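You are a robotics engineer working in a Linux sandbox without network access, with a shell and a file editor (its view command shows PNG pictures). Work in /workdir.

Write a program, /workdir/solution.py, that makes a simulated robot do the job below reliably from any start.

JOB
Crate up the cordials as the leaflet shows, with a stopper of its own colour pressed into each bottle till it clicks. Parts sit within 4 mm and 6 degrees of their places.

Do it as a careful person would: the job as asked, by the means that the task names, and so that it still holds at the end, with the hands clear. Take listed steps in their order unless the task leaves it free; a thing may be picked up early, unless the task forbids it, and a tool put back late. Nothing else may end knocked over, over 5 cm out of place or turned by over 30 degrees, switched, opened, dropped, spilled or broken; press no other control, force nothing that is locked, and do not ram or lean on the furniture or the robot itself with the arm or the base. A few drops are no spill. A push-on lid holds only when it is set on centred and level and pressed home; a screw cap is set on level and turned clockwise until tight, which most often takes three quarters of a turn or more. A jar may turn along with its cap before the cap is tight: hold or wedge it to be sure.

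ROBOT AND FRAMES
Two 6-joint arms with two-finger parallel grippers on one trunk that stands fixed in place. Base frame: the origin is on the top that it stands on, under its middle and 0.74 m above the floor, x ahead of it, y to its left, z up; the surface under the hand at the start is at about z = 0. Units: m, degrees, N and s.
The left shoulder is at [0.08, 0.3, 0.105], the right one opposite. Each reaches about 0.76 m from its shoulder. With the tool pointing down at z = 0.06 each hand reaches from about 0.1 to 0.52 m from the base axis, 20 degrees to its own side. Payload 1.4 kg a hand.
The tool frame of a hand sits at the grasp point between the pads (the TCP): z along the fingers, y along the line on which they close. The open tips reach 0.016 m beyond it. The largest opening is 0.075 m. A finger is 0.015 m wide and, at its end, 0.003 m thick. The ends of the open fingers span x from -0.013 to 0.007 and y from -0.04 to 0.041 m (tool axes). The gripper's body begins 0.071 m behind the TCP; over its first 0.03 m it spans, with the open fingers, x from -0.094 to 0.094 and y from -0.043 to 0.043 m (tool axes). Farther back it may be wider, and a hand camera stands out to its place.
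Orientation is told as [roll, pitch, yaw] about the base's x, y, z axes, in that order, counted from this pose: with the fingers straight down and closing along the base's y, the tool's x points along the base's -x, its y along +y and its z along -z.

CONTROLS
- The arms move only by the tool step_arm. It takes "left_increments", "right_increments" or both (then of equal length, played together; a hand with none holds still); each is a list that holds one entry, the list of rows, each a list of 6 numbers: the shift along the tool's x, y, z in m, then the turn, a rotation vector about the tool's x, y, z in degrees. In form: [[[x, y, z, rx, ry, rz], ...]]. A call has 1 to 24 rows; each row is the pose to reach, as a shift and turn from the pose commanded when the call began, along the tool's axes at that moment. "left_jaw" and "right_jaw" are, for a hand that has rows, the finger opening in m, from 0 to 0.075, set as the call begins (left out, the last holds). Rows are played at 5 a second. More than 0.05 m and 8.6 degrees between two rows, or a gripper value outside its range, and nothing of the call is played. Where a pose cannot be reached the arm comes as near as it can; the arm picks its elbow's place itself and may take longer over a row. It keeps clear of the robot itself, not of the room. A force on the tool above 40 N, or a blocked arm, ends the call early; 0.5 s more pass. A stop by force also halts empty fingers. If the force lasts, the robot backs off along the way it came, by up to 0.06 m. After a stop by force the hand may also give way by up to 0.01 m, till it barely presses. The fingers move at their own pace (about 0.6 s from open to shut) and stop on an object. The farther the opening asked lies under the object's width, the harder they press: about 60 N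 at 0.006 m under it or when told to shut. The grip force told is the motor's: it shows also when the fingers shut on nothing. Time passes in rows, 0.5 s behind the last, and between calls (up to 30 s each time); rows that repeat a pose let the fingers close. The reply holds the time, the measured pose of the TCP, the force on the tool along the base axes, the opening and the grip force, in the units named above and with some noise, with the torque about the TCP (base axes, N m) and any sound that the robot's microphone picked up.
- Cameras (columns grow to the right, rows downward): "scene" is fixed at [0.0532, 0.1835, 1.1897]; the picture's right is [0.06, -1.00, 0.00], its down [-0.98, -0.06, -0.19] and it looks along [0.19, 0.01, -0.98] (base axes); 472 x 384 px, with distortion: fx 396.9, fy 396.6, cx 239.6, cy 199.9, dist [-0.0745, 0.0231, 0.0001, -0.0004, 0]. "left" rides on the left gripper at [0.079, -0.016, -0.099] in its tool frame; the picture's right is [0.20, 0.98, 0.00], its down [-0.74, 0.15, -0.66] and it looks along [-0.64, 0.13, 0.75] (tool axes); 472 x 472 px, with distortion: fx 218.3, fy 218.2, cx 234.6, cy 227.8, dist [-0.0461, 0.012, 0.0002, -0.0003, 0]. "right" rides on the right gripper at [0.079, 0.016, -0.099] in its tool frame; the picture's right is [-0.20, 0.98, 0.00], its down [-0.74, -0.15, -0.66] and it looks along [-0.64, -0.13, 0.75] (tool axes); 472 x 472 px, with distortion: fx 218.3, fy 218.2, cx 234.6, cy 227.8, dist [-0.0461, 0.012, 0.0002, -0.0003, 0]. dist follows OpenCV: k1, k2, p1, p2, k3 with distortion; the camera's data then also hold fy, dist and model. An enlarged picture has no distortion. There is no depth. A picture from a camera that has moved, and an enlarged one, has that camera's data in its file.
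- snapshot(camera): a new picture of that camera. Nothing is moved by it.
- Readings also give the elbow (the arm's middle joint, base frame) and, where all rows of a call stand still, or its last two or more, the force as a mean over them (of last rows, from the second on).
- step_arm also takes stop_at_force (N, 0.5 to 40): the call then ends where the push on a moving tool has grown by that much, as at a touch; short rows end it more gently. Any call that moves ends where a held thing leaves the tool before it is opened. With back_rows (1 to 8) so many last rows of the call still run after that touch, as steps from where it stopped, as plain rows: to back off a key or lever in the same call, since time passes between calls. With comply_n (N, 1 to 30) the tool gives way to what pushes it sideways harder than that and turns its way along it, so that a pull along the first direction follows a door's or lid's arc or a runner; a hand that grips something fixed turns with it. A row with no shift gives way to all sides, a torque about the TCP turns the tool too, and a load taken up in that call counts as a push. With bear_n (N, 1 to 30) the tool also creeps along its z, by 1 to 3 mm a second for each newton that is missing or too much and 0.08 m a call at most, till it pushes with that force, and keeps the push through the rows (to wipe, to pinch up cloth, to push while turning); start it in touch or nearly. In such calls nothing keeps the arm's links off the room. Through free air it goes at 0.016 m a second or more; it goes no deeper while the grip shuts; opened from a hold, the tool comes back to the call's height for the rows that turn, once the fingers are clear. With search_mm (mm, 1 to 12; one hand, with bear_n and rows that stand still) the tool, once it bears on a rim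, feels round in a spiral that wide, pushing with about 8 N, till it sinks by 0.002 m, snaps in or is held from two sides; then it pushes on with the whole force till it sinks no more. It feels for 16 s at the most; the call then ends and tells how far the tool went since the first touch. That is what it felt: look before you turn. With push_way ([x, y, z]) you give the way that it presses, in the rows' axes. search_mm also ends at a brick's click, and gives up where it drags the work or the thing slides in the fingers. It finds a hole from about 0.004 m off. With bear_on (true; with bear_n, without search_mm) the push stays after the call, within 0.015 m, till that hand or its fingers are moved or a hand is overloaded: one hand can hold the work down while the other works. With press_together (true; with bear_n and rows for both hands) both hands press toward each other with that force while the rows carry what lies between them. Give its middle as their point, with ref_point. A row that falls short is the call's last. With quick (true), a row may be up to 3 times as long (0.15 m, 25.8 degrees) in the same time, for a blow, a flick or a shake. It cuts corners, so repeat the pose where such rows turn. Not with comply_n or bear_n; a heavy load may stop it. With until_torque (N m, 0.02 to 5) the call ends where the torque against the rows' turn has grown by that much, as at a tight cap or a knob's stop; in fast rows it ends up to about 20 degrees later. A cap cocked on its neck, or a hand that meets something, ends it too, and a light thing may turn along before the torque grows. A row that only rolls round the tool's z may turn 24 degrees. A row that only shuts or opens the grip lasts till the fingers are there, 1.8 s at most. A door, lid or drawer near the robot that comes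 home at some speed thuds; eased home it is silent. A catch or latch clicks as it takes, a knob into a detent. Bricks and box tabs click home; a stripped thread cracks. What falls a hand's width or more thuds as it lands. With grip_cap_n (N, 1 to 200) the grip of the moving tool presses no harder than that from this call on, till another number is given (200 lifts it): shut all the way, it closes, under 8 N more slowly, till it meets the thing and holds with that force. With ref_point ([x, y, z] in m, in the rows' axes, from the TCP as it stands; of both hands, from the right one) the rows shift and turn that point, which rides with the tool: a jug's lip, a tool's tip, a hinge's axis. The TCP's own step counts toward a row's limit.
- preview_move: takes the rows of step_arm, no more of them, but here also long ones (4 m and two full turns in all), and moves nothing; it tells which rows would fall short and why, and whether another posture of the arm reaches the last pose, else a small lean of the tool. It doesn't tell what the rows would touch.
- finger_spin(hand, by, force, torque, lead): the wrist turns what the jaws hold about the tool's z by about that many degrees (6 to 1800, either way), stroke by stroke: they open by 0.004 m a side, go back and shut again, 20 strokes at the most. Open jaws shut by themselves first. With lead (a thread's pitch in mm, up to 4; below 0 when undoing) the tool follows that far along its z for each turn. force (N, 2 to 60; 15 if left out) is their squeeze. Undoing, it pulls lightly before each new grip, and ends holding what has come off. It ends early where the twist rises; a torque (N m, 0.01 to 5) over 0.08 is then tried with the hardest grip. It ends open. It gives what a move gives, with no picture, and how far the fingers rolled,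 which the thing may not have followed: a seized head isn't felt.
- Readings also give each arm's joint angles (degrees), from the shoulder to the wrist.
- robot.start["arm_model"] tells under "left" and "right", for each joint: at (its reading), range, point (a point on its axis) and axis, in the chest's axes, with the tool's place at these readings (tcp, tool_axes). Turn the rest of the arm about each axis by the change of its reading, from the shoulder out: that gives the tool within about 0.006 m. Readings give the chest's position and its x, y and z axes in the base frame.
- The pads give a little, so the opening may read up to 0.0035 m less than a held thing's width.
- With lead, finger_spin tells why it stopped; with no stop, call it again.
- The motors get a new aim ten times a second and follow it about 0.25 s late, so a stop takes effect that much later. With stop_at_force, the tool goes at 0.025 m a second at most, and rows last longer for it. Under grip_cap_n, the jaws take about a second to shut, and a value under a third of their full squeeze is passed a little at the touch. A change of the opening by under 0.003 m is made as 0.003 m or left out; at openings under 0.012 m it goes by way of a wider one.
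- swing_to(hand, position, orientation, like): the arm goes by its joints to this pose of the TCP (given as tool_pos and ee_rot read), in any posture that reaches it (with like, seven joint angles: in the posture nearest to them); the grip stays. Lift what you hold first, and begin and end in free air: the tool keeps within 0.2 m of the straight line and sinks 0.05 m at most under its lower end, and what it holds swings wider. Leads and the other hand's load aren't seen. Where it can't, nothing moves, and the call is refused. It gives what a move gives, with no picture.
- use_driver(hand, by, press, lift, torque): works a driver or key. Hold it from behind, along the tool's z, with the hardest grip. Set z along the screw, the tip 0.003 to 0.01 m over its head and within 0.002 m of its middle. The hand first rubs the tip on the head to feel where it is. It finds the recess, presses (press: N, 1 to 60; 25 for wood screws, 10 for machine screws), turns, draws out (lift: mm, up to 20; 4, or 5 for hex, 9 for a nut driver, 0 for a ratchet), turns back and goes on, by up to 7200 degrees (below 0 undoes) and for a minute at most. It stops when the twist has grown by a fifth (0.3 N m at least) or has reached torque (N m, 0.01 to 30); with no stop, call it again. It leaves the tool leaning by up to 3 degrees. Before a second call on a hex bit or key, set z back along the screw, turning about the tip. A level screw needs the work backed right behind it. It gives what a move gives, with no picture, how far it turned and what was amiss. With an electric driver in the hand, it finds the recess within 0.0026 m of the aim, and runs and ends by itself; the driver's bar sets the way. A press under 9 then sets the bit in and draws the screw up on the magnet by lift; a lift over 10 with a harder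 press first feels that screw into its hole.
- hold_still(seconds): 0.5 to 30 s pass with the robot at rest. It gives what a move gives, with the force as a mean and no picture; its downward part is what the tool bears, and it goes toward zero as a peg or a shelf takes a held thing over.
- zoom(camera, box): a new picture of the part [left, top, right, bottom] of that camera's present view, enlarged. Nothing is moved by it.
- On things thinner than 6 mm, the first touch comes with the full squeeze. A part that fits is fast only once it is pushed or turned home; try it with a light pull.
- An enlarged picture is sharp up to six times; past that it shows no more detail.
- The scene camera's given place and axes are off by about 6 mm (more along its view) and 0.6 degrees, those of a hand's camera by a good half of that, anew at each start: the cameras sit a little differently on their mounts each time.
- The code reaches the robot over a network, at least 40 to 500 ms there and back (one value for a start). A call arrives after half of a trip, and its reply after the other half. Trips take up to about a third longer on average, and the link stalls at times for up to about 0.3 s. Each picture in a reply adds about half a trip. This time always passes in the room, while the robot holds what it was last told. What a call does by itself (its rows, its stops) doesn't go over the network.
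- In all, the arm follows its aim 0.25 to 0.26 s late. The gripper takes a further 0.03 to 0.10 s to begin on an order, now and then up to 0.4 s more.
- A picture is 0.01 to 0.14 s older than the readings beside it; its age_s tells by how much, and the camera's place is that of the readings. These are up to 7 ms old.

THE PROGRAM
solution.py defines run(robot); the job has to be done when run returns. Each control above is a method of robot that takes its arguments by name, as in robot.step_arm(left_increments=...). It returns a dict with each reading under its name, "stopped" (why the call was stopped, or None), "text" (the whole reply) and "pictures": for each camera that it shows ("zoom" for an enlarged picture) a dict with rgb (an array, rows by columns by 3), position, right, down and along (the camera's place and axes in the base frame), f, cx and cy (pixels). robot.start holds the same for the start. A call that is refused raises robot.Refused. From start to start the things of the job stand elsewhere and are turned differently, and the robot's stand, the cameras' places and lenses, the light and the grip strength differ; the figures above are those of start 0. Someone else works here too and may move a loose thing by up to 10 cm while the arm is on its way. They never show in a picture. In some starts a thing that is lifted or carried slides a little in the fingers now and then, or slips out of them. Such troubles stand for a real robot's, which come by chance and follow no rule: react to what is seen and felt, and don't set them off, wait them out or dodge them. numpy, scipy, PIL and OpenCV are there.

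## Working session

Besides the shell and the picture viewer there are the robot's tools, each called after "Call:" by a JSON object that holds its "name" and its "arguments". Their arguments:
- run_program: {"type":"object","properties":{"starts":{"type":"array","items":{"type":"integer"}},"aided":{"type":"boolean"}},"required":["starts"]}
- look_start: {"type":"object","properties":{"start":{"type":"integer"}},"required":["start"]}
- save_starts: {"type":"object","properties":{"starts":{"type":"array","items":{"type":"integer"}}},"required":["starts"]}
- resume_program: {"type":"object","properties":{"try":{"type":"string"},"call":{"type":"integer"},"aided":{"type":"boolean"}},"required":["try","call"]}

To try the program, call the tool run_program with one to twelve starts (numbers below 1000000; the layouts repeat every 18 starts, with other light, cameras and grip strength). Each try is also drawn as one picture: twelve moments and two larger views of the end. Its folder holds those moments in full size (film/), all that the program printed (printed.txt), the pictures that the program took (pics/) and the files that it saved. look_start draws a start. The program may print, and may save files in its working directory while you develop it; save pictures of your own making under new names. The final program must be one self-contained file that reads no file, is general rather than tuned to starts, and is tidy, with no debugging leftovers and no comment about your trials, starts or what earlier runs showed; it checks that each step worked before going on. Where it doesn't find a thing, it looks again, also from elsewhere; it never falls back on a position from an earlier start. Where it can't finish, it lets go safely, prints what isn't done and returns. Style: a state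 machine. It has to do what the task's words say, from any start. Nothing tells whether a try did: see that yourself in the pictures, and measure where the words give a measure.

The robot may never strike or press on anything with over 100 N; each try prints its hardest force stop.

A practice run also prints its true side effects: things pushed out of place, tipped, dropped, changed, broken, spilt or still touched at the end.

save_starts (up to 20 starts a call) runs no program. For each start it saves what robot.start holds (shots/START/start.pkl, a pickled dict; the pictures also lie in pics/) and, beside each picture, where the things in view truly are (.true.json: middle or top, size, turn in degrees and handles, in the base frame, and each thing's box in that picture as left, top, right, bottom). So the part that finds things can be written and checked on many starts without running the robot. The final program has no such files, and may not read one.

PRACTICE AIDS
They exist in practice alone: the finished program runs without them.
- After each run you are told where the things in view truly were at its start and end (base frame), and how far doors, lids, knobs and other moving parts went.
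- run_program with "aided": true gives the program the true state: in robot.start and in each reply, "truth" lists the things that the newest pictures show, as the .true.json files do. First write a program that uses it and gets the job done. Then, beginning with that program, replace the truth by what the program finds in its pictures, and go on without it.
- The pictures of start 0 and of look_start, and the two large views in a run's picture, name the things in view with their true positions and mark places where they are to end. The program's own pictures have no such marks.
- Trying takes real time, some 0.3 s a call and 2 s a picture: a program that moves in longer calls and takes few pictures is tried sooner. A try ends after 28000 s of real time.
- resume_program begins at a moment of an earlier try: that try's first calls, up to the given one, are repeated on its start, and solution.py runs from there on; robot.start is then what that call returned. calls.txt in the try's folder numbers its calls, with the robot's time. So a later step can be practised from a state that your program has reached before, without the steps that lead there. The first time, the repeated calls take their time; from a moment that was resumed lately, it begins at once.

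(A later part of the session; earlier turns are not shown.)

```bash
cd /workdir && ls && wc -l src/*.py && cat src/look.py
```

```text
build.py
dev.py
lg
log.txt
mont.py
pics
py
runs
shots
solution.py
src
src_019
src_021
src_022
src_025
src_027
src_029
src_030
src_036
start0
tmp
   228 src/belief.py
   140 src/geom.py
   478 src/job.py
   114 src/kin.py
    33 src/kin0.py
    17 src/lab.py
   358 src/look.py
   209 src/plan.py
   251 src/rig.py
   307 src/shapes.py
   143 src/space.py
   405 src/survey.py
   219 src/vision.py
  2902 total
from survey import *

# ---------------------------------------------------------------- getting about and looking

HOME = np.radians([0, -15, -25, -15, 0, 0])
ABOVE_BOTTLES, ABOVE_ALL = 0.2, 0.29


def sample_points(thing):
    """A few points spread over a thing's outside."""
    corners = np.concatenate([solid.corners for solid in thing.shape.solids])
    return apply(thing.pose, corners[::max(len(corners) // 12, 1)])


def trust_in(thing, fits):
    """The trust in each sample of a thing and of what rides on it (of all things, for None) in some fits."""
    outlines = [outline for fit in fits for part, outline in fit.items() if thing is None or part.rides_on(thing)]
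    return np.concatenate([outline.trust for outline in outlines] + [[0]])


def merit_of(trust):
    return (trust - 0.25).sum()


def clearly_better(trust, other):
    return merit_of(trust) > max(1.2 * merit_of(other), 0) + 3


def misfits(thing, fits, least):
    """Whether much of a thing is in sight, and yet its edges are not where they should be."""
    trust = trust_in(thing, fits)
    return len(trust) > 40 and trust.mean() < least


class Pilot:
    """Takes the arms from place to place through free air."""

    def __init__(self, rig):
        self.rig = rig

    def space(self, arm, floor=0.0, robot_balls=None):
        things = [thing for thing in self.rig.known() if not (arm.load and thing.rides_on(arm.load))]
        robot_balls = np.r_[self.rig.stand_balls(), self.rig.other(arm).balls()] if robot_balls is None else robot_balls
        return Space(arm, things, robot_balls, self.rig.walls(), floor)

    def ascent(self, arm, q, height):
        """Postures from q straight up, the tool leaning out as far as it must, till the hand is above a height."""
        space, T, path, extra = self.space(arm), forward(arm.foot.value, q), [q], 0.0
        while (arm_balls(link_frames(space.foot, path[-1]), arm.on_tool())[BASE_COUNT:] @ [0, 0, 1, -1]).min() < height:
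            T, leans = lifted(T, 0.02), extra + np.arange(0, 14) * DEG
            Q = space.solve(pose(T[:3, 3]) @ turn(2, q[0]) @ turn(1, -leans) @ turn(2, -q[0]) @ pose(R=T[:3, :3]))
            if np.isnan(Q).all():
                break
            k = np.isnan(Q[:, 0]).argmin()
            extra = leans[k]
            path.append(Q[k])

    def rise(self, arm):
        """Lifts a hand clear of all that may stand on the table, before any of it is known."""
        path = self.ascent(arm, arm.joints, ABOVE_ALL)
        if len(path) > 1:
            arm.follow(path, 0.02)

    def overhead(self, arm, q):
        """A posture over q that is clear of the bottles, as far as there is room."""
        path = self.ascent(arm, q, ABOVE_BOTTLES)
        room = self.space(arm).clearance(path, arm.on_tool())
        return path[np.flatnonzero(room >= min(room[0], 0.02))[-1]]

    def parked(self, arm, swivel):
        """A free posture with the hand high up, swung outward by about this angle."""
        Q = HOME + np.outer(swivel + np.radians([0, 20, -20, 40, -40, 60]), np.eye(6)[0] * SIDE[arm.hand])
        return Q[np.minimum(self.space(arm).clearance(Q, arm.on_tool()), 0.026).argmax()]

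    def route(self, arm, q, jaw=None, floor=0.0):
        upright = arm.load.place.value[:3, :3] @ arm.load.pose[2, :3] if arm.load and self.keeps_level(arm, q) else None
        for margin, effort in ((0.025, 60), (0.014, 300), (0.009, 700))[:2 if floor else 3]:
            router = Router(self.space(arm, floor), arm.on_tool(jaw or 0.0), self.rig.rng, upright, margin)
            path = router.route(arm.joints, q, effort)
            if path is not None:
                return path
            upright = upright if arm.load and arm.load.kind == "bottle" else None
        return None

    @staticmethod
    def keeps_level(arm, q):
        """Whether what the arm holds is to stay as it is against the vertical."""
        return forward(arm.foot.value, q)[2, :3] @ arm.pose[2, :3] > np.cos(12 * DEG)

    def go(self, arm, q, jaw=None):
        """Takes an arm to a posture. The other one steps aside where it bars the way."""
        path, other = self.route(arm, q, jaw), self.rig.other(arm)
        if path is None and other.load is None:
            aside = self.route(other, self.parked(other, 50 * DEG))
            if aside is not None:
                other.follow(aside)
                path = self.route(arm, q, jaw)
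        if path is None:
            raise Trouble(f"the {arm.hand} arm finds no free way")
        arm.follow(path, 0.025 if arm.load else 0.04, jaw)
        if arm.distance_to(forward(arm.foot.value, q)) > 0.02:
            arm.regain()
            raise Trouble(f"the {arm.hand} arm has not arrived")

    def climb(self, arm):
        """Takes an empty hand straight up over the bottles, as far as there is room."""
        path = self.ascent(arm, arm.joints, ABOVE_BOTTLES)
        room = self.space(arm).clearance(path, arm.on_tool())
        path = path[:(room < min(room[0], 0.008) - 0.001).argmax() or None]
        if len(path) > 1:
            arm.follow(path, 0.04)

    def fly(self, arm, q, jaw=None):
        self.climb(arm)
        self.go(arm, q, jaw)


class Lookout:
    """Puts the cameras where they see what matters, and holds the belief against their pictures."""
    ENOUGH_FIXES = 5  # a fix is a picture from a hand that fits the known things, and so tells the errors of its arm

    def __init__(self, rig, pilot, survey):
        self.rig, self.pilot, self.survey = rig, pilot, survey
        self.fixes = dict.fromkeys(HANDS, 0)

    def high_postures(self, arm, floor, count, robot_balls=None):
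        """Free postures at random."""
        Q = self.rig.rng.uniform([-115, -60, -55, -100, -50, -80], [115, 70, 45, -8, 50, 80], (count, 6)) * DEG
        Q[:, 0] = Q[:, 0] * 0.85 - 15 * DEG * SIDE[arm.hand]
        Q[:, 3] = np.clip(self.rig.rng.uniform(-75, 25, count) * DEG - Q[:, 1] - Q[:, 2], -120 * DEG, -8 * DEG)
        space = self.pilot.space(arm, floor, robot_balls)
        return Q[(space.slack(Q) > 0) & (space.clearance(Q, hand_balls(arm.hand, OPEN)) >= space.NEAR)]

    def shade(self, arm, Q, X):
        """For each posture: which points the arm would hide from the scene camera."""
        balls = arm_balls(link_frames(arm.foot.value, Q), PALM_BALLS[::3] + [0, 0, 0, 0.025])
        return np.array([behind_balls(self.rig.scene.value[:3, 3], X, b) for b in balls])

    def sight(self, arm, Q, X, balls):
        """For each posture: how near its camera would see each point, as one over the distance."""
        lens = self.rig.lenses[arm.hand]
        own = moved_balls(inv(arm.mount.value), finger_balls(OPEN)[::2] * [1, 1, 1, 1.5])
        cameras, seen = forward(arm.foot.value, Q) @ arm.mount.value, []
        for C, Y in zip(cameras, apply(inv(cameras), X)):
            ok = (Y[:, 2] > 0.12) & lens.shows(lens.project(Y), 25)
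            if ok.any():
                ok[ok] = ~behind_balls(np.zeros(3), Y[ok], own) & ~behind_balls(C[:3, 3], X[ok], balls)
            seen.append(ok / np.maximum(norm(Y), 0.25))
        return np.array(seen)

    def uncover(self, arm):
        """Moves an arm to where it hides the least from the scene camera."""
        grid = np.meshgrid(range(-120, 121, 15), (-45, -30, -15, 0), (-40, -20, 0, 20))
        swivel, shoulder, elbow = (angles.ravel() * DEG for angles in grid)
        Q = np.c_[swivel, shoulder, elbow, np.clip(-60 * DEG - shoulder - elbow, -2, -0.15), np.zeros((len(swivel), 2))]
        Q = Q[self.pilot.space(arm, ABOVE_ALL - 0.02).clearance(Q, arm.on_tool()) > 0.025]
        if len(Q):
            hides = self.shade(arm, Q, TABLE_POINTS) @ self.survey.chances / self.survey.chances.sum()
            best = Q[np.argsort(hides + 0.01 * travel(Q - arm.joints))[:4]]
            routes = (self.pilot.route(arm, q, floor=self.floor) for q in best)
            path = next((path for path in routes if path is not None), None)
            if path is not None:
                arm.follow(path, 0.04)

    @property
    def floor(self):
        """The height over which no thing can be in the way that has not been found."""
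        return (ABOVE_BOTTLES if self.survey.leaflet.found else ABOVE_ALL - 0.02) - 0.02

    def tour(self, arm, count):
        """Looks at the table from postures that are unlike each other, which also tells the errors of the arm."""
        rig, survey = self.rig, self.survey
        Q = self.high_postures(arm, self.floor + 0.02, 4000)
        apart, balls = np.full(len(Q), 1.0), rig.other(arm).balls()
        for _ in range(count if len(Q) else 0):
            things = [thing for thing in rig.known() if thing.kind not in ("leaflet", "rack")]
            X, weights = [thing.middle for thing in things], [1 + 4 * (t.root in survey.unproven) for t in things]
            if survey.sought():
                X += list(TABLE_POINTS[rig.rng.choice(len(TABLE_POINTS), 30, p=survey.chances / survey.chances.sum())])
                weights += [0.5 if self.fixes[arm.hand] < 3 else 2] * 30
            worth = self.sight(arm, Q, np.array(X), balls) @ weights
            k = np.argmax(np.sqrt(worth / (worth.max() + 1e-9)) * apart - 0.05 * travel(Q - arm.joints))
            apart = np.minimum(apart, norm((Q - Q[k]) * [0.8, 0.8, 0.8, 0.8, 1, 0.7]))
            path = self.pilot.route(arm, Q[k], floor=self.floor)
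            if path is not None:
                arm.follow(path, 0.04)
                paints = self.watch(rig.picture(arm.hand), arm.hand)
                if paints and survey.sought():
                    survey.search(paints)

    def hunt(self):
        """Looks for all that is missing, with the scene camera and with those of the free hands."""
        survey, arms = self.survey, [arm for arm in self.rig.arms.values() if not arm.load]
        missing = survey.missing()
        for attempt in range(5):
            if attempt == 3:
                survey.lower_the_bar()
            for step in (self.pilot.climb, self.uncover):
                for arm in arms:
                    step(arm)
            survey.search(self.watch(survey.whole_scene(), "scene"))
            for arm in arms:
                calibrated = self.fixes[arm.hand] >= self.ENOUGH_FIXES
                if not calibrated or survey.sought() or survey.unproven and attempt:
                    self.tour(arm, 3 if calibrated else 7)
            for thing in survey.loose():
                if thing.found and thing in missing and survey.likenesses(thing):
                    self.check(thing)
                if thing.flavour and thing in survey.unproven and attempt == 1:
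                    survey.lose(thing)
            missing, doubted = survey.missing(), survey.sought() or survey.unproven.intersection(survey.loose())
            if not missing and min(self.fixes.values()) >= self.ENOUGH_FIXES and (attempt or not doubted):
                return

    def stand_by(self, arm, busy, X, also):
        """Posts an arm clear of the other one's busy postures, with its camera on the points X, unless hemmed in."""
        other, stand = self.rig.other(arm), self.rig.stand_balls()
        balls = arm_balls(link_frames(other.foot.value, busy), PALM_BALLS[::3] + [0, 0, 0, 0.025])
        Q = self.high_postures(arm, ABOVE_BOTTLES - 0.02, 2500, stand)
        if self.pilot.space(arm, ABOVE_BOTTLES - 0.04, stand).clearance(arm.joints[None], arm.on_tool())[0] > 0.015:
            Q = np.r_[[arm.joints], Q]
        if not len(Q):
            raise Trouble(f"the {arm.hand} arm finds no room")
        own = arm_balls(link_frames(arm.foot.value, Q), hand_balls(arm.hand, OPEN)[::4])[:, FIXED_COUNT:]
        gaps = np.min([ball_gaps(own, posed).min(1) for posed in balls], 0) + 0.015 * (travel(Q - arm.joints) < 0.001)
        Q = Q[gaps >= min(0.075, gaps.max() - 0.008)]
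        rays = unit(X.mean(0) - (forward(arm.foot.value, Q) @ arm.mount.value)[:, :3, 3])
        across = norm(np.cross(rays, unit(X.mean(0) - self.rig.scene.value[:3, 3])))
        worth = np.sqrt(self.sight(arm, Q, X, balls[-1]).mean(1) / 3) * (0.4 + 0.6 * across) * (rays[:, 2] < -0.2)
        Q, worth = Q[worth >= np.sort(worth)[-80:][0]], worth[worth >= np.sort(worth)[-80:][0]]
        worth -= self.shade(arm, Q, X).mean(1) + 0.3 * self.shade(arm, Q, also).mean(1)
        q = Q[np.argmax(worth + 0.15 * (travel(Q - arm.joints) < 0.001))]
        if travel(q - arm.joints) > 0.001 and (not other.load or self.pilot.route(arm, q, OPEN) is not None):
            self.pilot.fly(arm, q, OPEN)

    def verdict(self, thing, outlines, paints):
        """Whether a view bears a thing's pose out (1), gainsays it (-1) or can't tell (0)."""
        def judged(value, low, high):
            return int(value > high) - int(value < low)

        parts, votes = [thing] if thing.flavour else self.survey.family(thing), 0
        for part in parts:
            if part.flavour:
                seen, match = paints.agreement(part, self.rig.known(), self.rig.balls())
                samples = len(outlines[part].edge) if part in outlines else 0
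                edges = np.clip(3 * (outlines[part].support - 0.3), -0.4, 0.6) if samples > 25 else 0
                if seen > 0.25:  # in the hand's shadow the paint is hard to tell
                    votes += judged(max(match, -0.5 if part.held else -1) + edges, -0.2, 0.2)
                elif part is thing and samples > 40:
                    votes += judged(edges, -0.35, 0.1)
        wood = np.concatenate([outlines[part].trust for part in parts if part in outlines and not part.flavour] + [[]])
        return int(np.sign(votes + (2 * judged(wood.mean(), 0.3, 0.45) if len(wood) > 15 else 0)))

    def watch(self, view, camera):
        """Holds the loose things against a wide view. Returns its paints, unless the camera could not be placed."""
        rig, survey, saved = self.rig, self.survey, self.rig.belief.save()
        outlines, paints = rig.fit(view), Paints(view, rig)
        verdicts = {thing: self.verdict(thing, outlines, paints) for thing in survey.loose() if thing.found}
        if camera in HANDS and sum(verdicts.values()) < (2 if self.fixes[camera] < 3 else 0):
            rig.belief.restore(saved)
            paints = None
            if self.fixes[camera] < self.ENOUGH_FIXES:
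                return None
        elif camera in HANDS:
            self.fixes[camera] += 1
            survey.prove([thing for thing, verdict in verdicts.items() if verdict > 0], view)
        for thing, verdict in verdicts.items():
            if verdict < 0 and not survey.often_lost(thing):
                self.check(thing)
        return paints

    def check(self, thing):
        """Takes a closer look at a loose thing, and loses it where that does not bear it out."""
        verdicts = self.look([thing], [name for name in CAMERAS if self.fixes.get(name, 1)], thorough=True)[thing]
        if min(verdicts, default=0) < 0 and sum(verdicts) < (thing in self.survey.unproven):
            self.survey.lose(thing)

    def all_in_place(self, cameras):
        """Whether the loose things still are where they were."""
        missing = len(self.survey.missing())
        for name in cameras:
            self.watch(self.rig.picture(name), name)
        return len(self.survey.missing()) == missing

    def close_views(self, things, cameras, X):
        """Enlarged views of the points X, from those cameras that would show any of the things."""
        rig, views = self.rig, []
        parts = [part for thing in things for part in self.survey.family(thing)]
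        for name in cameras:
            lens = rig.lenses[name]
            ahead = X[apply(inv(lens.camera()[0]), X)[:, 2] > 0.03]
            shown = [len(Outline(lens, part, rig.known(), rig.balls()).edge) for part in parts]
            if len(ahead) and max(shown, default=0) >= 6:
                views.append(rig.picture_of(name, (ahead[:, None] + corners(*[(-0.014, 0.014)] * 3)).reshape(-1, 3)))
        return views

    def better_pose(self, thing, views, fits, thorough):
        """A pose, beyond the doubt that there was, which the views bear out clearly better; or None."""
        trust = trust_in(thing, fits)
        guesses = [(T, 0.3) for T in self.survey.likenesses(thing)] if thorough else []
        if thorough and thing.kind == "stopper" and not thing.bearer and trust.mean() < 0.5:
            guesses += [(T, 0.3) for view in views for T in self.survey.nearby(thing, Paints(view, self.rig))]
        if thing.held and thing.kind == "stopper" and len(views) > 1 and trust.mean() < 0.68:
            guesses += [(T, 0.2) for T in self.survey.depths(thing)]
        if thing.held and trust.mean() < (0.5 if thing.flavour else 0.66):
            guesses += [(thing.pose, scale) for scale in (1, 1.5, 2, 3)]
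            guesses += [(T, 1) for T in self.survey.slides(thing) if trust.mean() < 0.35]
        elif trust.mean() < 0.6:
            guesses += [(thing.pose, 1)]
        trials = [self.survey.trial(thing, T, scale, views) for T, scale in guesses]
        best, T = max(trials, key=lambda trial: merit_of(trial[0]), default=(trust, None))
        return T if clearly_better(best, trust) else None

    def refined_fits(self, things, views, thorough):
        """Fits the belief to some views, and tries other poses for the things that do not fit well."""
        rig = self.rig
        saved, fits = rig.belief.save(), [rig.fit(view) for view in views]
        for thing in things:
            T = self.better_pose(thing, views, fits, thorough)
            if T is not None:
                fitted, T = rig.belief.save(), inv(thing.bearer.pose) @ T if thing.bearer else T
                rig.belief.restore(saved)
                self.survey.suppose(thing, thing.bearer.pose @ T if thing.bearer else T, 0.5)
                supposed, refits = rig.belief.save(), [rig.fit(view) for view in views]
                if merit_of(trust_in(thing, refits)) > merit_of(trust_in(thing, fits)):
                    saved, fits = supposed, refits
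                else:
                    rig.belief.restore(fitted)
        return fits

    def look(self, things, cameras, X=None, thorough=False, strict=False):
        """Fits the belief to enlarged pictures of some things. Returns the verdicts on each and on what bears it.

        In a strict look it is not enough that the first thing is about there: its edges have to fit, too, or else
        nothing is learnt from the pictures.
        """
        rig, X = self.rig, np.concatenate([sample_points(thing) for thing in things]) if X is None else X
        views, first = self.close_views(things, cameras, X), things[0]
        things = list(dict.fromkeys([thing.root for thing in things] + things))
        for thing in things:
            thing.loosen(0.15)
        saved, fits = rig.belief.save(), self.refined_fits(things, views, thorough)
        if any(misfits(thing, fits, 0.42) for thing in things):  # an arm may be farther off than was thought
            fitted = rig.belief.save()
            rig.belief.restore(saved)
            for arm in rig.arms.values():
                arm.wobble.loosen(10 * arm.WOBBLE)
            refits = self.refined_fits(things, views, thorough)
            if clearly_better(trust_in(None, refits), trust_in(None, fits)):
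                fits = refits
            else:
                rig.belief.restore(fitted)
        if strict and misfits(first, fits, 0.3):
            rig.belief.restore(saved)
            return {thing: [-1] * (thing is first) for thing in things}
        paints = [Paints(view, rig) for view in views]
        return {thing: [self.verdict(thing, *shown) for shown in zip(fits, paints)] for thing in things}
```

```bash
cd /workdir && cat src/job.py
```

```text
from plan import *

# ---------------------------------------------------------------- the job


class Place(Spot):
    """Where a part belongs, and the part once it is there."""

    def __init__(self, kind, flavour, local, bearer, entries):
        super().__init__(local, bearer, entries)
        self.kind, self.flavour, self.thing, self.reseats = kind, flavour, None, 0
        self.name = f"{flavour} {kind}" if flavour else kind

    def seats(self, thing):
        """Whether a thing is seen to sit in this place."""
        T, leeway = inv(self.pose) @ thing.pose, 1 + 0.3 * self.reseats
        shift = apply(T, UP * thing.shape.height / 2) - UP * thing.shape.height / 2
        return norm(shift[:2]) < 0.004 * leeway and shift[2] < 0.003 * leeway and tilt_of(T) < 5 * DEG


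class Job:
    """The state machine: each state does one step, checks it, and returns the next state.

    prepare > search > choose > approach > reach > grasp > lift > carry > align > lower > (press) > release > verify,
    and on with choose till inspect > report. The crate goes grasp > draw > release. A trouble leads to recover, and
    too many in a row lead to give_up.
    """
    MOST_TROUBLES, MOST_LEGS = 9, 80
    MOST_PUSH = {"long divider": 9, "short divider": 9, "bottle": 5, "stopper": 5}
    SNAP_PUSHES = (20, 28, 36, 44, 52)

    def __init__(self, robot):
        self.rig = Rig(robot)
        self.survey, self.pilot = Survey(self.rig), Pilot(self.rig)
        self.lookout = Lookout(self.rig, self.pilot, self.survey)
        self.crate, self.crate_home = self.survey.crate, None
        self.stages, self.leg, self.legs, self.troubles = [], None, 0, 0

    def run(self):
        state = self.prepare
        while state:
            try:
                state = state()
            except (Trouble, ValueError, IndexError) as trouble:
                print(f"Trouble: {trouble}.")
                self.troubles += 1
                if self.troubles < self.MOST_TROUBLES:
                    state = self.recover
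                else:
                    state = self.give_up if self.troubles < self.MOST_TROUBLES + 3 else self.report

    # -- getting to know the table

    def prepare(self):
        for arm in self.rig.arms.values():
            self.pilot.rise(arm)
        return self.search

    def search(self):
        """Looks for all that is missing. A missing stopper does not hold up the steps before its own."""
        self.lookout.hunt()
        if self.crate.found and not self.stages:
            self.stages = self.lay_out()
        missing = [thing.name for thing in self.survey.missing() if thing.kind != "stopper"]
        if missing:
            raise Trouble("not found: " + ", ".join(missing))
        if self.leg and self.leg.arm.load:
            self.aim_leg()
            self.post_other_arm(self.leg.arm.joints)
            return self.carry
        return self.choose

    def lay_out(self):
        """The places in the leaflet's order. The row that is farther from the nearer arm is the back row."""
        crate = self.crate
        foot = min((arm.foot.value[:3, 3] for arm in self.rig.arms.values()), key=lambda p: norm(p - crate.middle))
        far_x, far_y = np.where(apply(inv(crate.pose), foot)[:2] > 0, -1, 1)
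        wall, slot = Crate.height - Crate.floor, Divider.height - Divider.slot_end
        stages = [[Place("long divider", None, pose(UP * Crate.floor), crate, (wall,))],
                  [Place("short divider", None, flat_pose(side * Crate.row, 0, np.pi / 2, Crate.floor), crate,
                         (Divider.height, wall, slot)) for side in (far_x, -far_x)]]
        for row in (far_y, -far_y):
            stages.append([Place("bottle", ("apple", "rhubarb", "plum")[k * row],
                                 pose((k * Crate.pitch, row * Crate.row, Crate.floor)), crate, (Divider.height, wall))
                           for k in (far_x, 0, -far_x)])
        return stages + [[Place("stopper", cell.flavour, pose(UP * 0.1505), None, (Stopper.plug,))
                          for cell in stages[2] + stages[3]]]

    def places(self):
        return [place for stage in self.stages for place in stage]

    # -- choosing the next move

    def candidates(self, place):
        """The parts that may go into a place: one that is there already, else all of its kind that are left."""
        used = [other.thing for other in self.places()]
        things = [thing for thing in self.rig.known() if thing.name == place.name and thing not in used]
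        return [thing for thing in things if norm((thing.pose - place.pose)[:3, 3]) < 0.025] or things

    def best_legs(self, place):
        """Legs for this place and for the next one of its kind, with the parts shared out in the cheapest way."""
        alike = [other for other in self.places() if other.name == place.name and not other.thing]
        places = sorted(alike, key=lambda other: other is not place)
        planners = [Planner(self.rig, thing) for thing in self.candidates(place)]
        legs = [[planner.first_leg(goal) for goal in places[:len(planners)]] for planner in planners]
        choices = [[row[0]] + other[1:] for row, other in zip(legs, legs[::-1])]
        return min(choices, key=lambda choice: (choice[0] is None, sum(map(price_of, choice))), default=[None])

    def packed_bottles(self):
        """Stand-ins for the bottles as they will be in the crate."""
        return [(Bottle(cell.flavour), cell.pose) for cell in self.stages[2] + self.stages[3]]

    def hemmed_stoppers(self):
        """The stoppers beside the crate, with the price of taking each now and once the bottles are in."""
        for stopper in self.survey.stoppers:
            if stopper.known and stopper.bearer is None and norm(stopper.middle - self.crate.middle) < 0.2:
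                planners = Planner(self.rig, stopper), Planner(self.rig, stopper, self.packed_bottles())
                yield stopper, *(min(planner.table(spot_of(stopper)).min(), NO_WAY) for planner in planners)

    def rescue_leg(self):
        """A leg that takes a stopper out into the open, before the bottles would bar the way to it."""
        for stopper, now, later in self.hemmed_stoppers():
            if later > now + 4:
                planner, packed = Planner(self.rig, stopper), Planner(self.rig, stopper, self.packed_bottles())
                spots = planner.free_spots(12, stopper.shape.halts(1))
                spots.sort(key=lambda spot: spot.price + packed.table(spot).min() + planner.table(spot).min())
                return next(filter(None, map(planner.first_leg, spots[:3])), None)
        return None

    def crate_leg(self):
        """A short pull on the crate that brings the dividers' places and the stoppers within easy reach."""
        crate, now = self.crate, self.crate.pose
        home = now if self.crate_home is None else self.crate_home
        places = {place.name: place for place in self.stages[0] + self.stages[1] if not place.thing}.values()

        def price(T):
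            crate.place.value = T
            prices = [price_of(leg) for place in places for leg in self.best_legs(place)]
            prices += [min(early + 4, later) for _, early, later in self.hemmed_stoppers()]
            crate.place.value = now
            return sum(max(price - 3, 0) for price in prices)

        least, best, planner = price(now) - 2.5, None, Planner(self.rig, crate)
        shifts = np.r_[np.zeros((1, 3)), circle(0.037, 0, np.radians([180, 135, -135, 90, -90, 0])),
                       circle(0.024, 0, np.radians([0, 90, 180, 270]))]
        turns = turn(2, np.radians([0, 12, -12, 23, -23]))
        for T in [pose(shift) @ home @ turned for turned in turns for shift in shifts]:
            way = [now @ twist(untwist(inv(now) @ T) * share) for share in (0.35, 0.7, 1)]
            if least > 0 and min(map(planner.room, way)) > min(0.012, planner.room(now) - 0.002):
                cost = price(T)
                leg = planner.first_leg(Spot(T)) if cost < least else None
                if leg and cost + max(leg.price - 4, 0) < least:
                    least, best = cost + max(leg.price - 4, 0) - 0.3, leg
        return best

    def choose(self):
        """Plans the next leg of the first stage that is not complete."""
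        for cell, mouth in zip(self.stages[2] + self.stages[3], self.stages[4]):
            mouth.bearer = cell.thing
        wanting = next(filter(None, ([place for place in stage if not place.thing] for stage in self.stages)), None)
        if self.leg and self.leg.failures:
            self.leg.thing.failed_ways.append((self.leg.arm, self.leg.hold))
        self.leg, self.legs = None, self.legs + 1
        if not wanting:
            return self.inspect
        if self.legs > self.MOST_LEGS:
            return self.give_up
        if "divider" in wanting[0].kind:
            self.leg = self.crate_leg()
        if wanting[0].kind != "stopper":
            self.leg = self.leg or self.rescue_leg()
        for place in sorted(wanting, key=lambda place: place.reseats * place.in_neck):
            self.leg = self.leg or self.best_legs(place)[0]
        if not self.leg:
            for thing in self.candidates(wanting[0]):
                if thing.bearer is None:
                    self.survey.lose(thing)
            raise Trouble(f"no way is found to bring the {wanting[0].name} to its place")
        return self.approach

    # -- taking a thing

    def taking_pose(self, height=0.0):
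        """The tool's pose with the fingers round the thing, or so high above that."""
        return lifted(self.leg.thing.pose @ self.leg.taking @ self.leg.hold.tool, height)

    def setting_pose(self, height=0.0):
        """The tool's pose with the thing at its target, or so high above that."""
        leg = self.leg
        tool = inv(leg.thing.place.value) if leg.arm.load else leg.hold.tool
        return lifted(leg.target.pose @ leg.setting @ leg.slant @ tool, height)

    def target_points(self):
        """The corners of a box about the place where the held thing enters its target."""
        target, span = self.leg.target, np.array([-1, 1]) * (0.02 if self.leg.thing.kind == "stopper" else 0.04)
        return apply(target.pose, corners(span, span, target.rise + span / 2))

    def post_other_arm(self, *postures):
        """Has the other arm watch the target, clear of these postures and of the way on from the last of them."""
        leg, arm = self.leg, self.leg.arm
        goal = arm.posture_for(self.setting_pose(leg.target.rise))
        busy = np.r_[postures, np.linspace(postures[-1], goal, 5)]
        self.lookout.stand_by(self.rig.other(arm), busy, self.target_points(), sample_points(leg.thing))

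    def approach(self):
        """Brings the hand over the thing, and looks on the way whether anything has been moved."""
        leg, arm = self.leg, self.leg.arm
        hover = arm.posture_for(self.taking_pose(HOVER))
        over = self.pilot.overhead(arm, hover)
        self.post_other_arm(arm.joints, over, hover)
        self.pilot.fly(arm, over, leg.hold.opening)
        if not self.lookout.all_in_place(("scene", arm.hand)):
            return self.search
        if self.has_moved():
            return self.choose
        self.pilot.go(arm, hover)
        return self.reach

    def has_moved(self):
        """Whether the thing is no longer as the leg was planned for."""
        change = untwist(inv(self.leg.planned) @ self.leg.thing.pose)
        return norm(change[:3]) > 0.012 or norm(change[3:]) > 12 * DEG

    def reach(self):
        """From just above the thing, makes sure of it and puts the fingers round it."""
        arm, thing = self.leg.arm, self.leg.thing
        if sum(self.lookout.look([thing], (arm.hand, "scene"), thorough=True)[thing]) <= 0:
            self.survey.lose(thing.root)
            raise Trouble(f"the {thing.name} is not where it was")
        if self.has_moved():
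            return self.choose
        arm.settle(self.taking_pose(HOVER), tolerance=0.002)
        arm.glide(self.taking_pose(), 0.008)
        verdicts = self.lookout.look([thing], (arm.hand,), strict=not self.leg.source.in_neck)[thing]
        if sum(verdicts) < 0 or arm.distance_to(self.taking_pose()) > 0.015:
            raise Trouble(f"the {thing.name} is not between the fingers")
        arm.settle(self.taking_pose(), tolerance=0.001)
        if arm.distance_to(self.taking_pose()) > 0.006:
            raise Trouble(f"the fingers do not get round the {thing.name}")
        return self.grasp

    def grasp(self):
        """Shuts the fingers, and checks the grip by their opening."""
        leg, arm, thing, hold = self.leg, self.leg.arm, self.leg.thing, self.leg.hold
        pads = pose(apply(inv(hold.tool), hold.point))
        off = untwist(inv(arm.pose @ pads) @ self.taking_pose() @ pads) * [1, 0, 1, 0, 1, 0]
        arm.grip(0.0)
        if abs(arm.jaw - hold.width + 0.001) > min(0.005, 0.45 * hold.width):
            raise Trouble(f"the fingers did not close on the {thing.name}")
        thing.put(arm.pose @ pads @ twist(off) @ inv(pads) @ inv(hold.tool),
                  spread([0.0015, 0.0003, 0.0015], np.radians([0.7, 2, 0.7])), arm, arm.pose @ pads)
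        arm.load, arm.held_width, self.rig.heard = thing, arm.jaw, ""
        set_in = leg.source.in_neck and leg.source.bearer is leg.target.bearer and leg.target.reseats < 2
        if set_in and tilt_of(thing.pose) < 10 * DEG:
            leg.setting = turn(2, yaw_of(inv(leg.target.pose) @ thing.pose))
            return self.lower
        return self.draw if thing is self.crate else self.lift

    def draw(self):
        """Draws the crate over the table."""
        arm, rim = self.leg.arm, apply(self.crate.place.value, corners((-0.09, 0.09), (0,), (Crate.height,)))
        if self.crate_home is None:
            self.crate_home = self.leg.source.pose
        for _ in range(3):
            arm.glide(self.setting_pose(), 0.006)
            self.lookout.look([self.crate], (arm.hand, "scene"))
            if norm(arm.miss(self.setting_pose(), rim)).max() < 0.004:
                break
        self.leg.target = Spot(flat_pose(*self.crate.pose[:2, 3], yaw_of(self.crate.pose)))
        return self.release

    def lift(self):
        """Lifts the held thing clear of the spot that it is at, and checks how it is held."""
        leg, arm, thing = self.leg, self.leg.arm, self.leg.thing
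        spot = min((leg.source, leg.target), key=lambda spot: norm((spot.pose - thing.pose)[:2, 3]))
        lack = (spot.pose - thing.pose)[2, 3] + spot.rise + 0.006
        arm.glide(lifted(arm.pose, np.clip(lack, 0.002, 0.1)), 0.008, push=0, learn=0)
        verdicts = self.lookout.look([thing], CAMERAS if leg.failures else (arm.hand, "scene"), strict=True)[thing]
        if sum(verdicts) < 0 and not leg.retreats:
            raise Trouble(f"the {thing.name} is not seen in the fingers")
        if thing.kind == "bottle" and spot is leg.source and leg.slide > 0.008:
            print(f"The {thing.name} has slid in the fingers and is taken anew.")
            leg.target, leg.setting, leg.slant = leg.source, leg.taking, np.eye(4)
            return self.lower
        return self.carry if self.lookout.all_in_place(("scene",)) and self.crate.found else self.search

    # -- setting a thing down

    def aim_leg(self):
        """Aims the held thing at its target or, where that has proved too hard, at any spot that takes it."""
        leg, planner = self.leg, Planner(self.rig, self.leg.thing)
        if not leg.retreats and planner.redirect(leg, [leg.target]):
            return
        leg.failures, halts = max(leg.failures, leg.MOST_FAILURES), leg.thing.shape.halts()
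        if planner.redirect(leg, [leg.source] * (not leg.source.in_neck) + planner.free_spots(24, halts)):
            return
        if not (halts and planner.redirect(leg, planner.free_spots(24, [planner.hanging()]))):
            raise Trouble(f"the {leg.thing.name} can't be set down as it is held")

    def carry(self):
        """Brings the held thing over its target. After a failure the other arm first makes room anew."""
        leg, arm = self.leg, self.leg.arm
        self.aim_leg()
        if leg.failures:
            self.post_other_arm(arm.joints)
        postures = self.pilot.space(arm).solve(self.setting_pose(leg.target.rise + np.array([0.012, 0.006, 0])))
        self.pilot.go(arm, postures[np.isnan(postures[:, 0]).argmin()])
        return self.align

    def key_points(self):
        """The points of the held thing that have to be in line, in the tool's frame."""
        half = getattr(self.leg.thing.shape, "half", 0.0)
        return apply(self.leg.thing.place.value, [(-half, 0, 0), (half, 0, 0)])

    def height(self):
        """How far the held thing is above its target."""
        return self.leg.arm.miss(self.setting_pose(), self.key_points())[:, 2].mean()

    def measure(self):
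        """Looks at the held thing and at what bears its target with all cameras, and returns the verdicts."""
        leg, hand, bearer = self.leg, self.leg.arm.hand, self.leg.target.bearer
        things, X = [leg.thing] + [bearer] * bool(bearer), np.r_[sample_points(leg.thing), self.target_points()]
        return self.lookout.look(things, (hand, OTHER[hand], "scene"), X, strict=True)

    def align(self):
        """Measures the held thing against its target, and corrects till it is right above it."""
        leg, arm, bearer = self.leg, self.leg.arm, self.leg.target.bearer
        if not self.lookout.all_in_place(("scene",) if bearer else ("scene", arm.hand)):
            return self.search
        for _ in range(4):
            verdicts = self.measure()
            if sum(verdicts[leg.thing]) < 0:
                if leg.retreats:
                    break
                raise Trouble(f"the {leg.thing.name} is not seen in the fingers")
            if bearer and sum(verdicts[bearer]) + sum(verdicts[bearer.root]) < 0:
                self.survey.lose(bearer.root)
                return self.search
            miss = arm.miss(self.setting_pose(leg.target.rise), self.key_points())
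            if norm(miss[:, :2]).max() > 0.025:
                raise Trouble(f"the {leg.thing.name} is far off its target")
            arm.settle(self.setting_pose(leg.target.rise), self.key_points())
            if norm(miss).max() < 0.003:
                break
        return self.lower

    def lower(self):
        """Lowers the held thing step by step. Where it is held up, it is by turns pushed a little and aimed anew."""
        leg, arm, entries = self.leg, self.leg.arm, (*self.leg.target.entries, 0.0, -1.0)
        wanted = lowest = self.height()
        tries, aside, stride = 0, np.eye(4), 0.024
        for _ in range(50):
            height, off = self.height(), norm(arm.miss(aside @ self.setting_pose(), self.key_points())[:, :2].mean(0))
            lowest, tries = (height, 0) if height < lowest - 0.005 else (lowest, tries)
            if tries > 6 or height < -0.008:
                break
            if height - wanted < 0.005:  # it follows: go on, in short steps past each entry
                wanted = min(wanted, height + 0.002)
                entry = max(entry for entry in entries if entry - 0.004 < max(wanted, height))
                wanted = max(wanted - stride, min(entry + 0.003, wanted - 0.005)) if entry >= 0 else wanted - 0.005
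                arm.glide(aside @ self.setting_pose(wanted), 0.006, learn=0.5 * (wanted > entries[0]), push=0)
            elif height < (0.03 if leg.retreats and not leg.target.bearer else 0.007):  # it has landed
                arm.glide(self.setting_pose(height - 0.002), learn=0, push=5)
                return self.press if leg.target.in_neck and leg.finishes else self.release
            elif arm.push == 0 and off < 0.0025:  # it is held up though in line
                wanted, push = height - 0.007, min(1 + 1.5 * tries, self.MOST_PUSH[leg.thing.kind])
                arm.glide(aside @ self.setting_pose(wanted), 0.006, learn=0, push=push)
            else:  # it may have tipped in the fingers: ease off, look, and level it at its higher end
                tries, stride = tries + 1, 0.01
                aside = pose(circle(0.002 * (tries > 1), 0, np.array([2.4 * tries]))[0])
                arm.glide(aside @ self.setting_pose(height + 0.005), learn=0, push=0)
                self.measure()
                top = arm.miss(self.setting_pose(), self.key_points())[:, 2].max()
                arm.settle(aside @ self.setting_pose(max(top, height + 0.005)), self.key_points(), 0.001)
                wanted = self.height()
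        raise Trouble(f"the {leg.thing.name} does not go into its place")

    def press(self):
        """Presses a stopper harder and harder till it snaps in."""
        arm = self.leg.arm
        try:
            for push in self.SNAP_PUSHES:
                if not self.rig.heard:
                    arm.pulse(self.setting_pose(self.height()), push)
        except Trouble:
            if arm.lost_load:
                raise
        return self.release

    def release(self):
        leg, arm, thing = self.leg, self.leg.arm, self.leg.thing
        arm.let_go(leg.hold.opening)
        thing.bearer = leg.target.bearer
        self.survey.suppose(thing, leg.target.pose @ leg.setting, 0.6)
        arm.glide(lifted(arm.pose, HOVER), 0.01, learn=0)
        return self.verify

    def verify(self):
        """Checks that the thing sits in its place; for a stopper, that it has clicked."""
        arm, thing, target = self.leg.arm, self.leg.thing, self.leg.target
        if sum(self.lookout.look([thing], (arm.hand, OTHER[arm.hand], "scene"), thorough=True)[thing]) < 0:
            self.survey.lose(thing)
            raise Trouble(f"the {thing.name} is not seen where it was set down")
        if isinstance(target, Place) and self.leg.finishes:
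            if not (self.rig.heard if target.in_neck else target.seats(thing)):
                target.reseats += 1
                raise Trouble(f"the {thing.name} " + ("did not click" if target.in_neck else "does not sit right"))
            thing.seat(target.local[2, 3])
            target.thing, self.troubles = thing, 0
        return self.choose

    # -- when a step has failed

    def recover(self):
        """Goes on with what is still held, else frees the hand."""
        leg = self.leg
        if leg is None:
            return self.search
        arm, leg.failures = leg.arm, leg.failures + 1
        if arm.load and not arm.lost_load and arm.load is not self.crate:
            return self.lift
        dropped = arm.load
        if dropped:
            self.survey.lose(dropped)
        arm.let_go(max(leg.hold.opening, arm.jaw))
        self.pilot.climb(arm)
        if dropped:
            return self.trace
        return self.search if self.survey.missing() else self.choose

    def trace(self):
        """Looks whether what has slipped out came down on the leg's target or source."""
        leg, thing = self.leg, self.leg.thing
        for spot, turned in ((leg.target, leg.setting), (leg.source, leg.taking)):
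            if spot.bearer:
                thing.bearer = spot.bearer
                self.survey.suppose(thing, spot.pose @ turned, 1)
                if sum(self.lookout.look([thing], CAMERAS)[thing]) > 0:
                    return self.choose
                thing.bearer, thing.found = None, False
        return self.search

    # -- the end

    def withdraw(self):
        for arm in self.rig.arms.values():
            self.pilot.fly(arm, self.pilot.parked(arm, 15 * DEG))

    def inspect(self):
        """Takes the hands away and looks the crate over."""
        self.withdraw()
        verdicts = self.lookout.look([place.thing for place in self.places()], CAMERAS)
        for place in self.places():
            if sum(verdicts[place.thing]) < 0:
                place.thing = None
        return self.report

    def give_up(self):
        """Sets down what is held right where it is, and takes the hands away."""
        for arm in self.rig.arms.values():
            wanted = arm.pose
            while arm.load and not arm.lost_load and (arm.pose - wanted)[2, 3] < 0.007:
                wanted = lifted(wanted, -0.005)
                arm.glide(wanted, learn=0, push=0)
            if arm.load:
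                self.survey.lose(arm.load)
                arm.let_go(self.leg.hold.opening)
                self.pilot.rise(arm)
        self.withdraw()
        return self.report

    def report(self):
        undone = [place.name for place in self.places() if not place.thing] if self.stages else ["everything"]
        print(f"Not done: {', '.join(undone)}." if undone else "The crate is packed and all bottles are stoppered.")


def run(robot):
    Job(robot).run()
```

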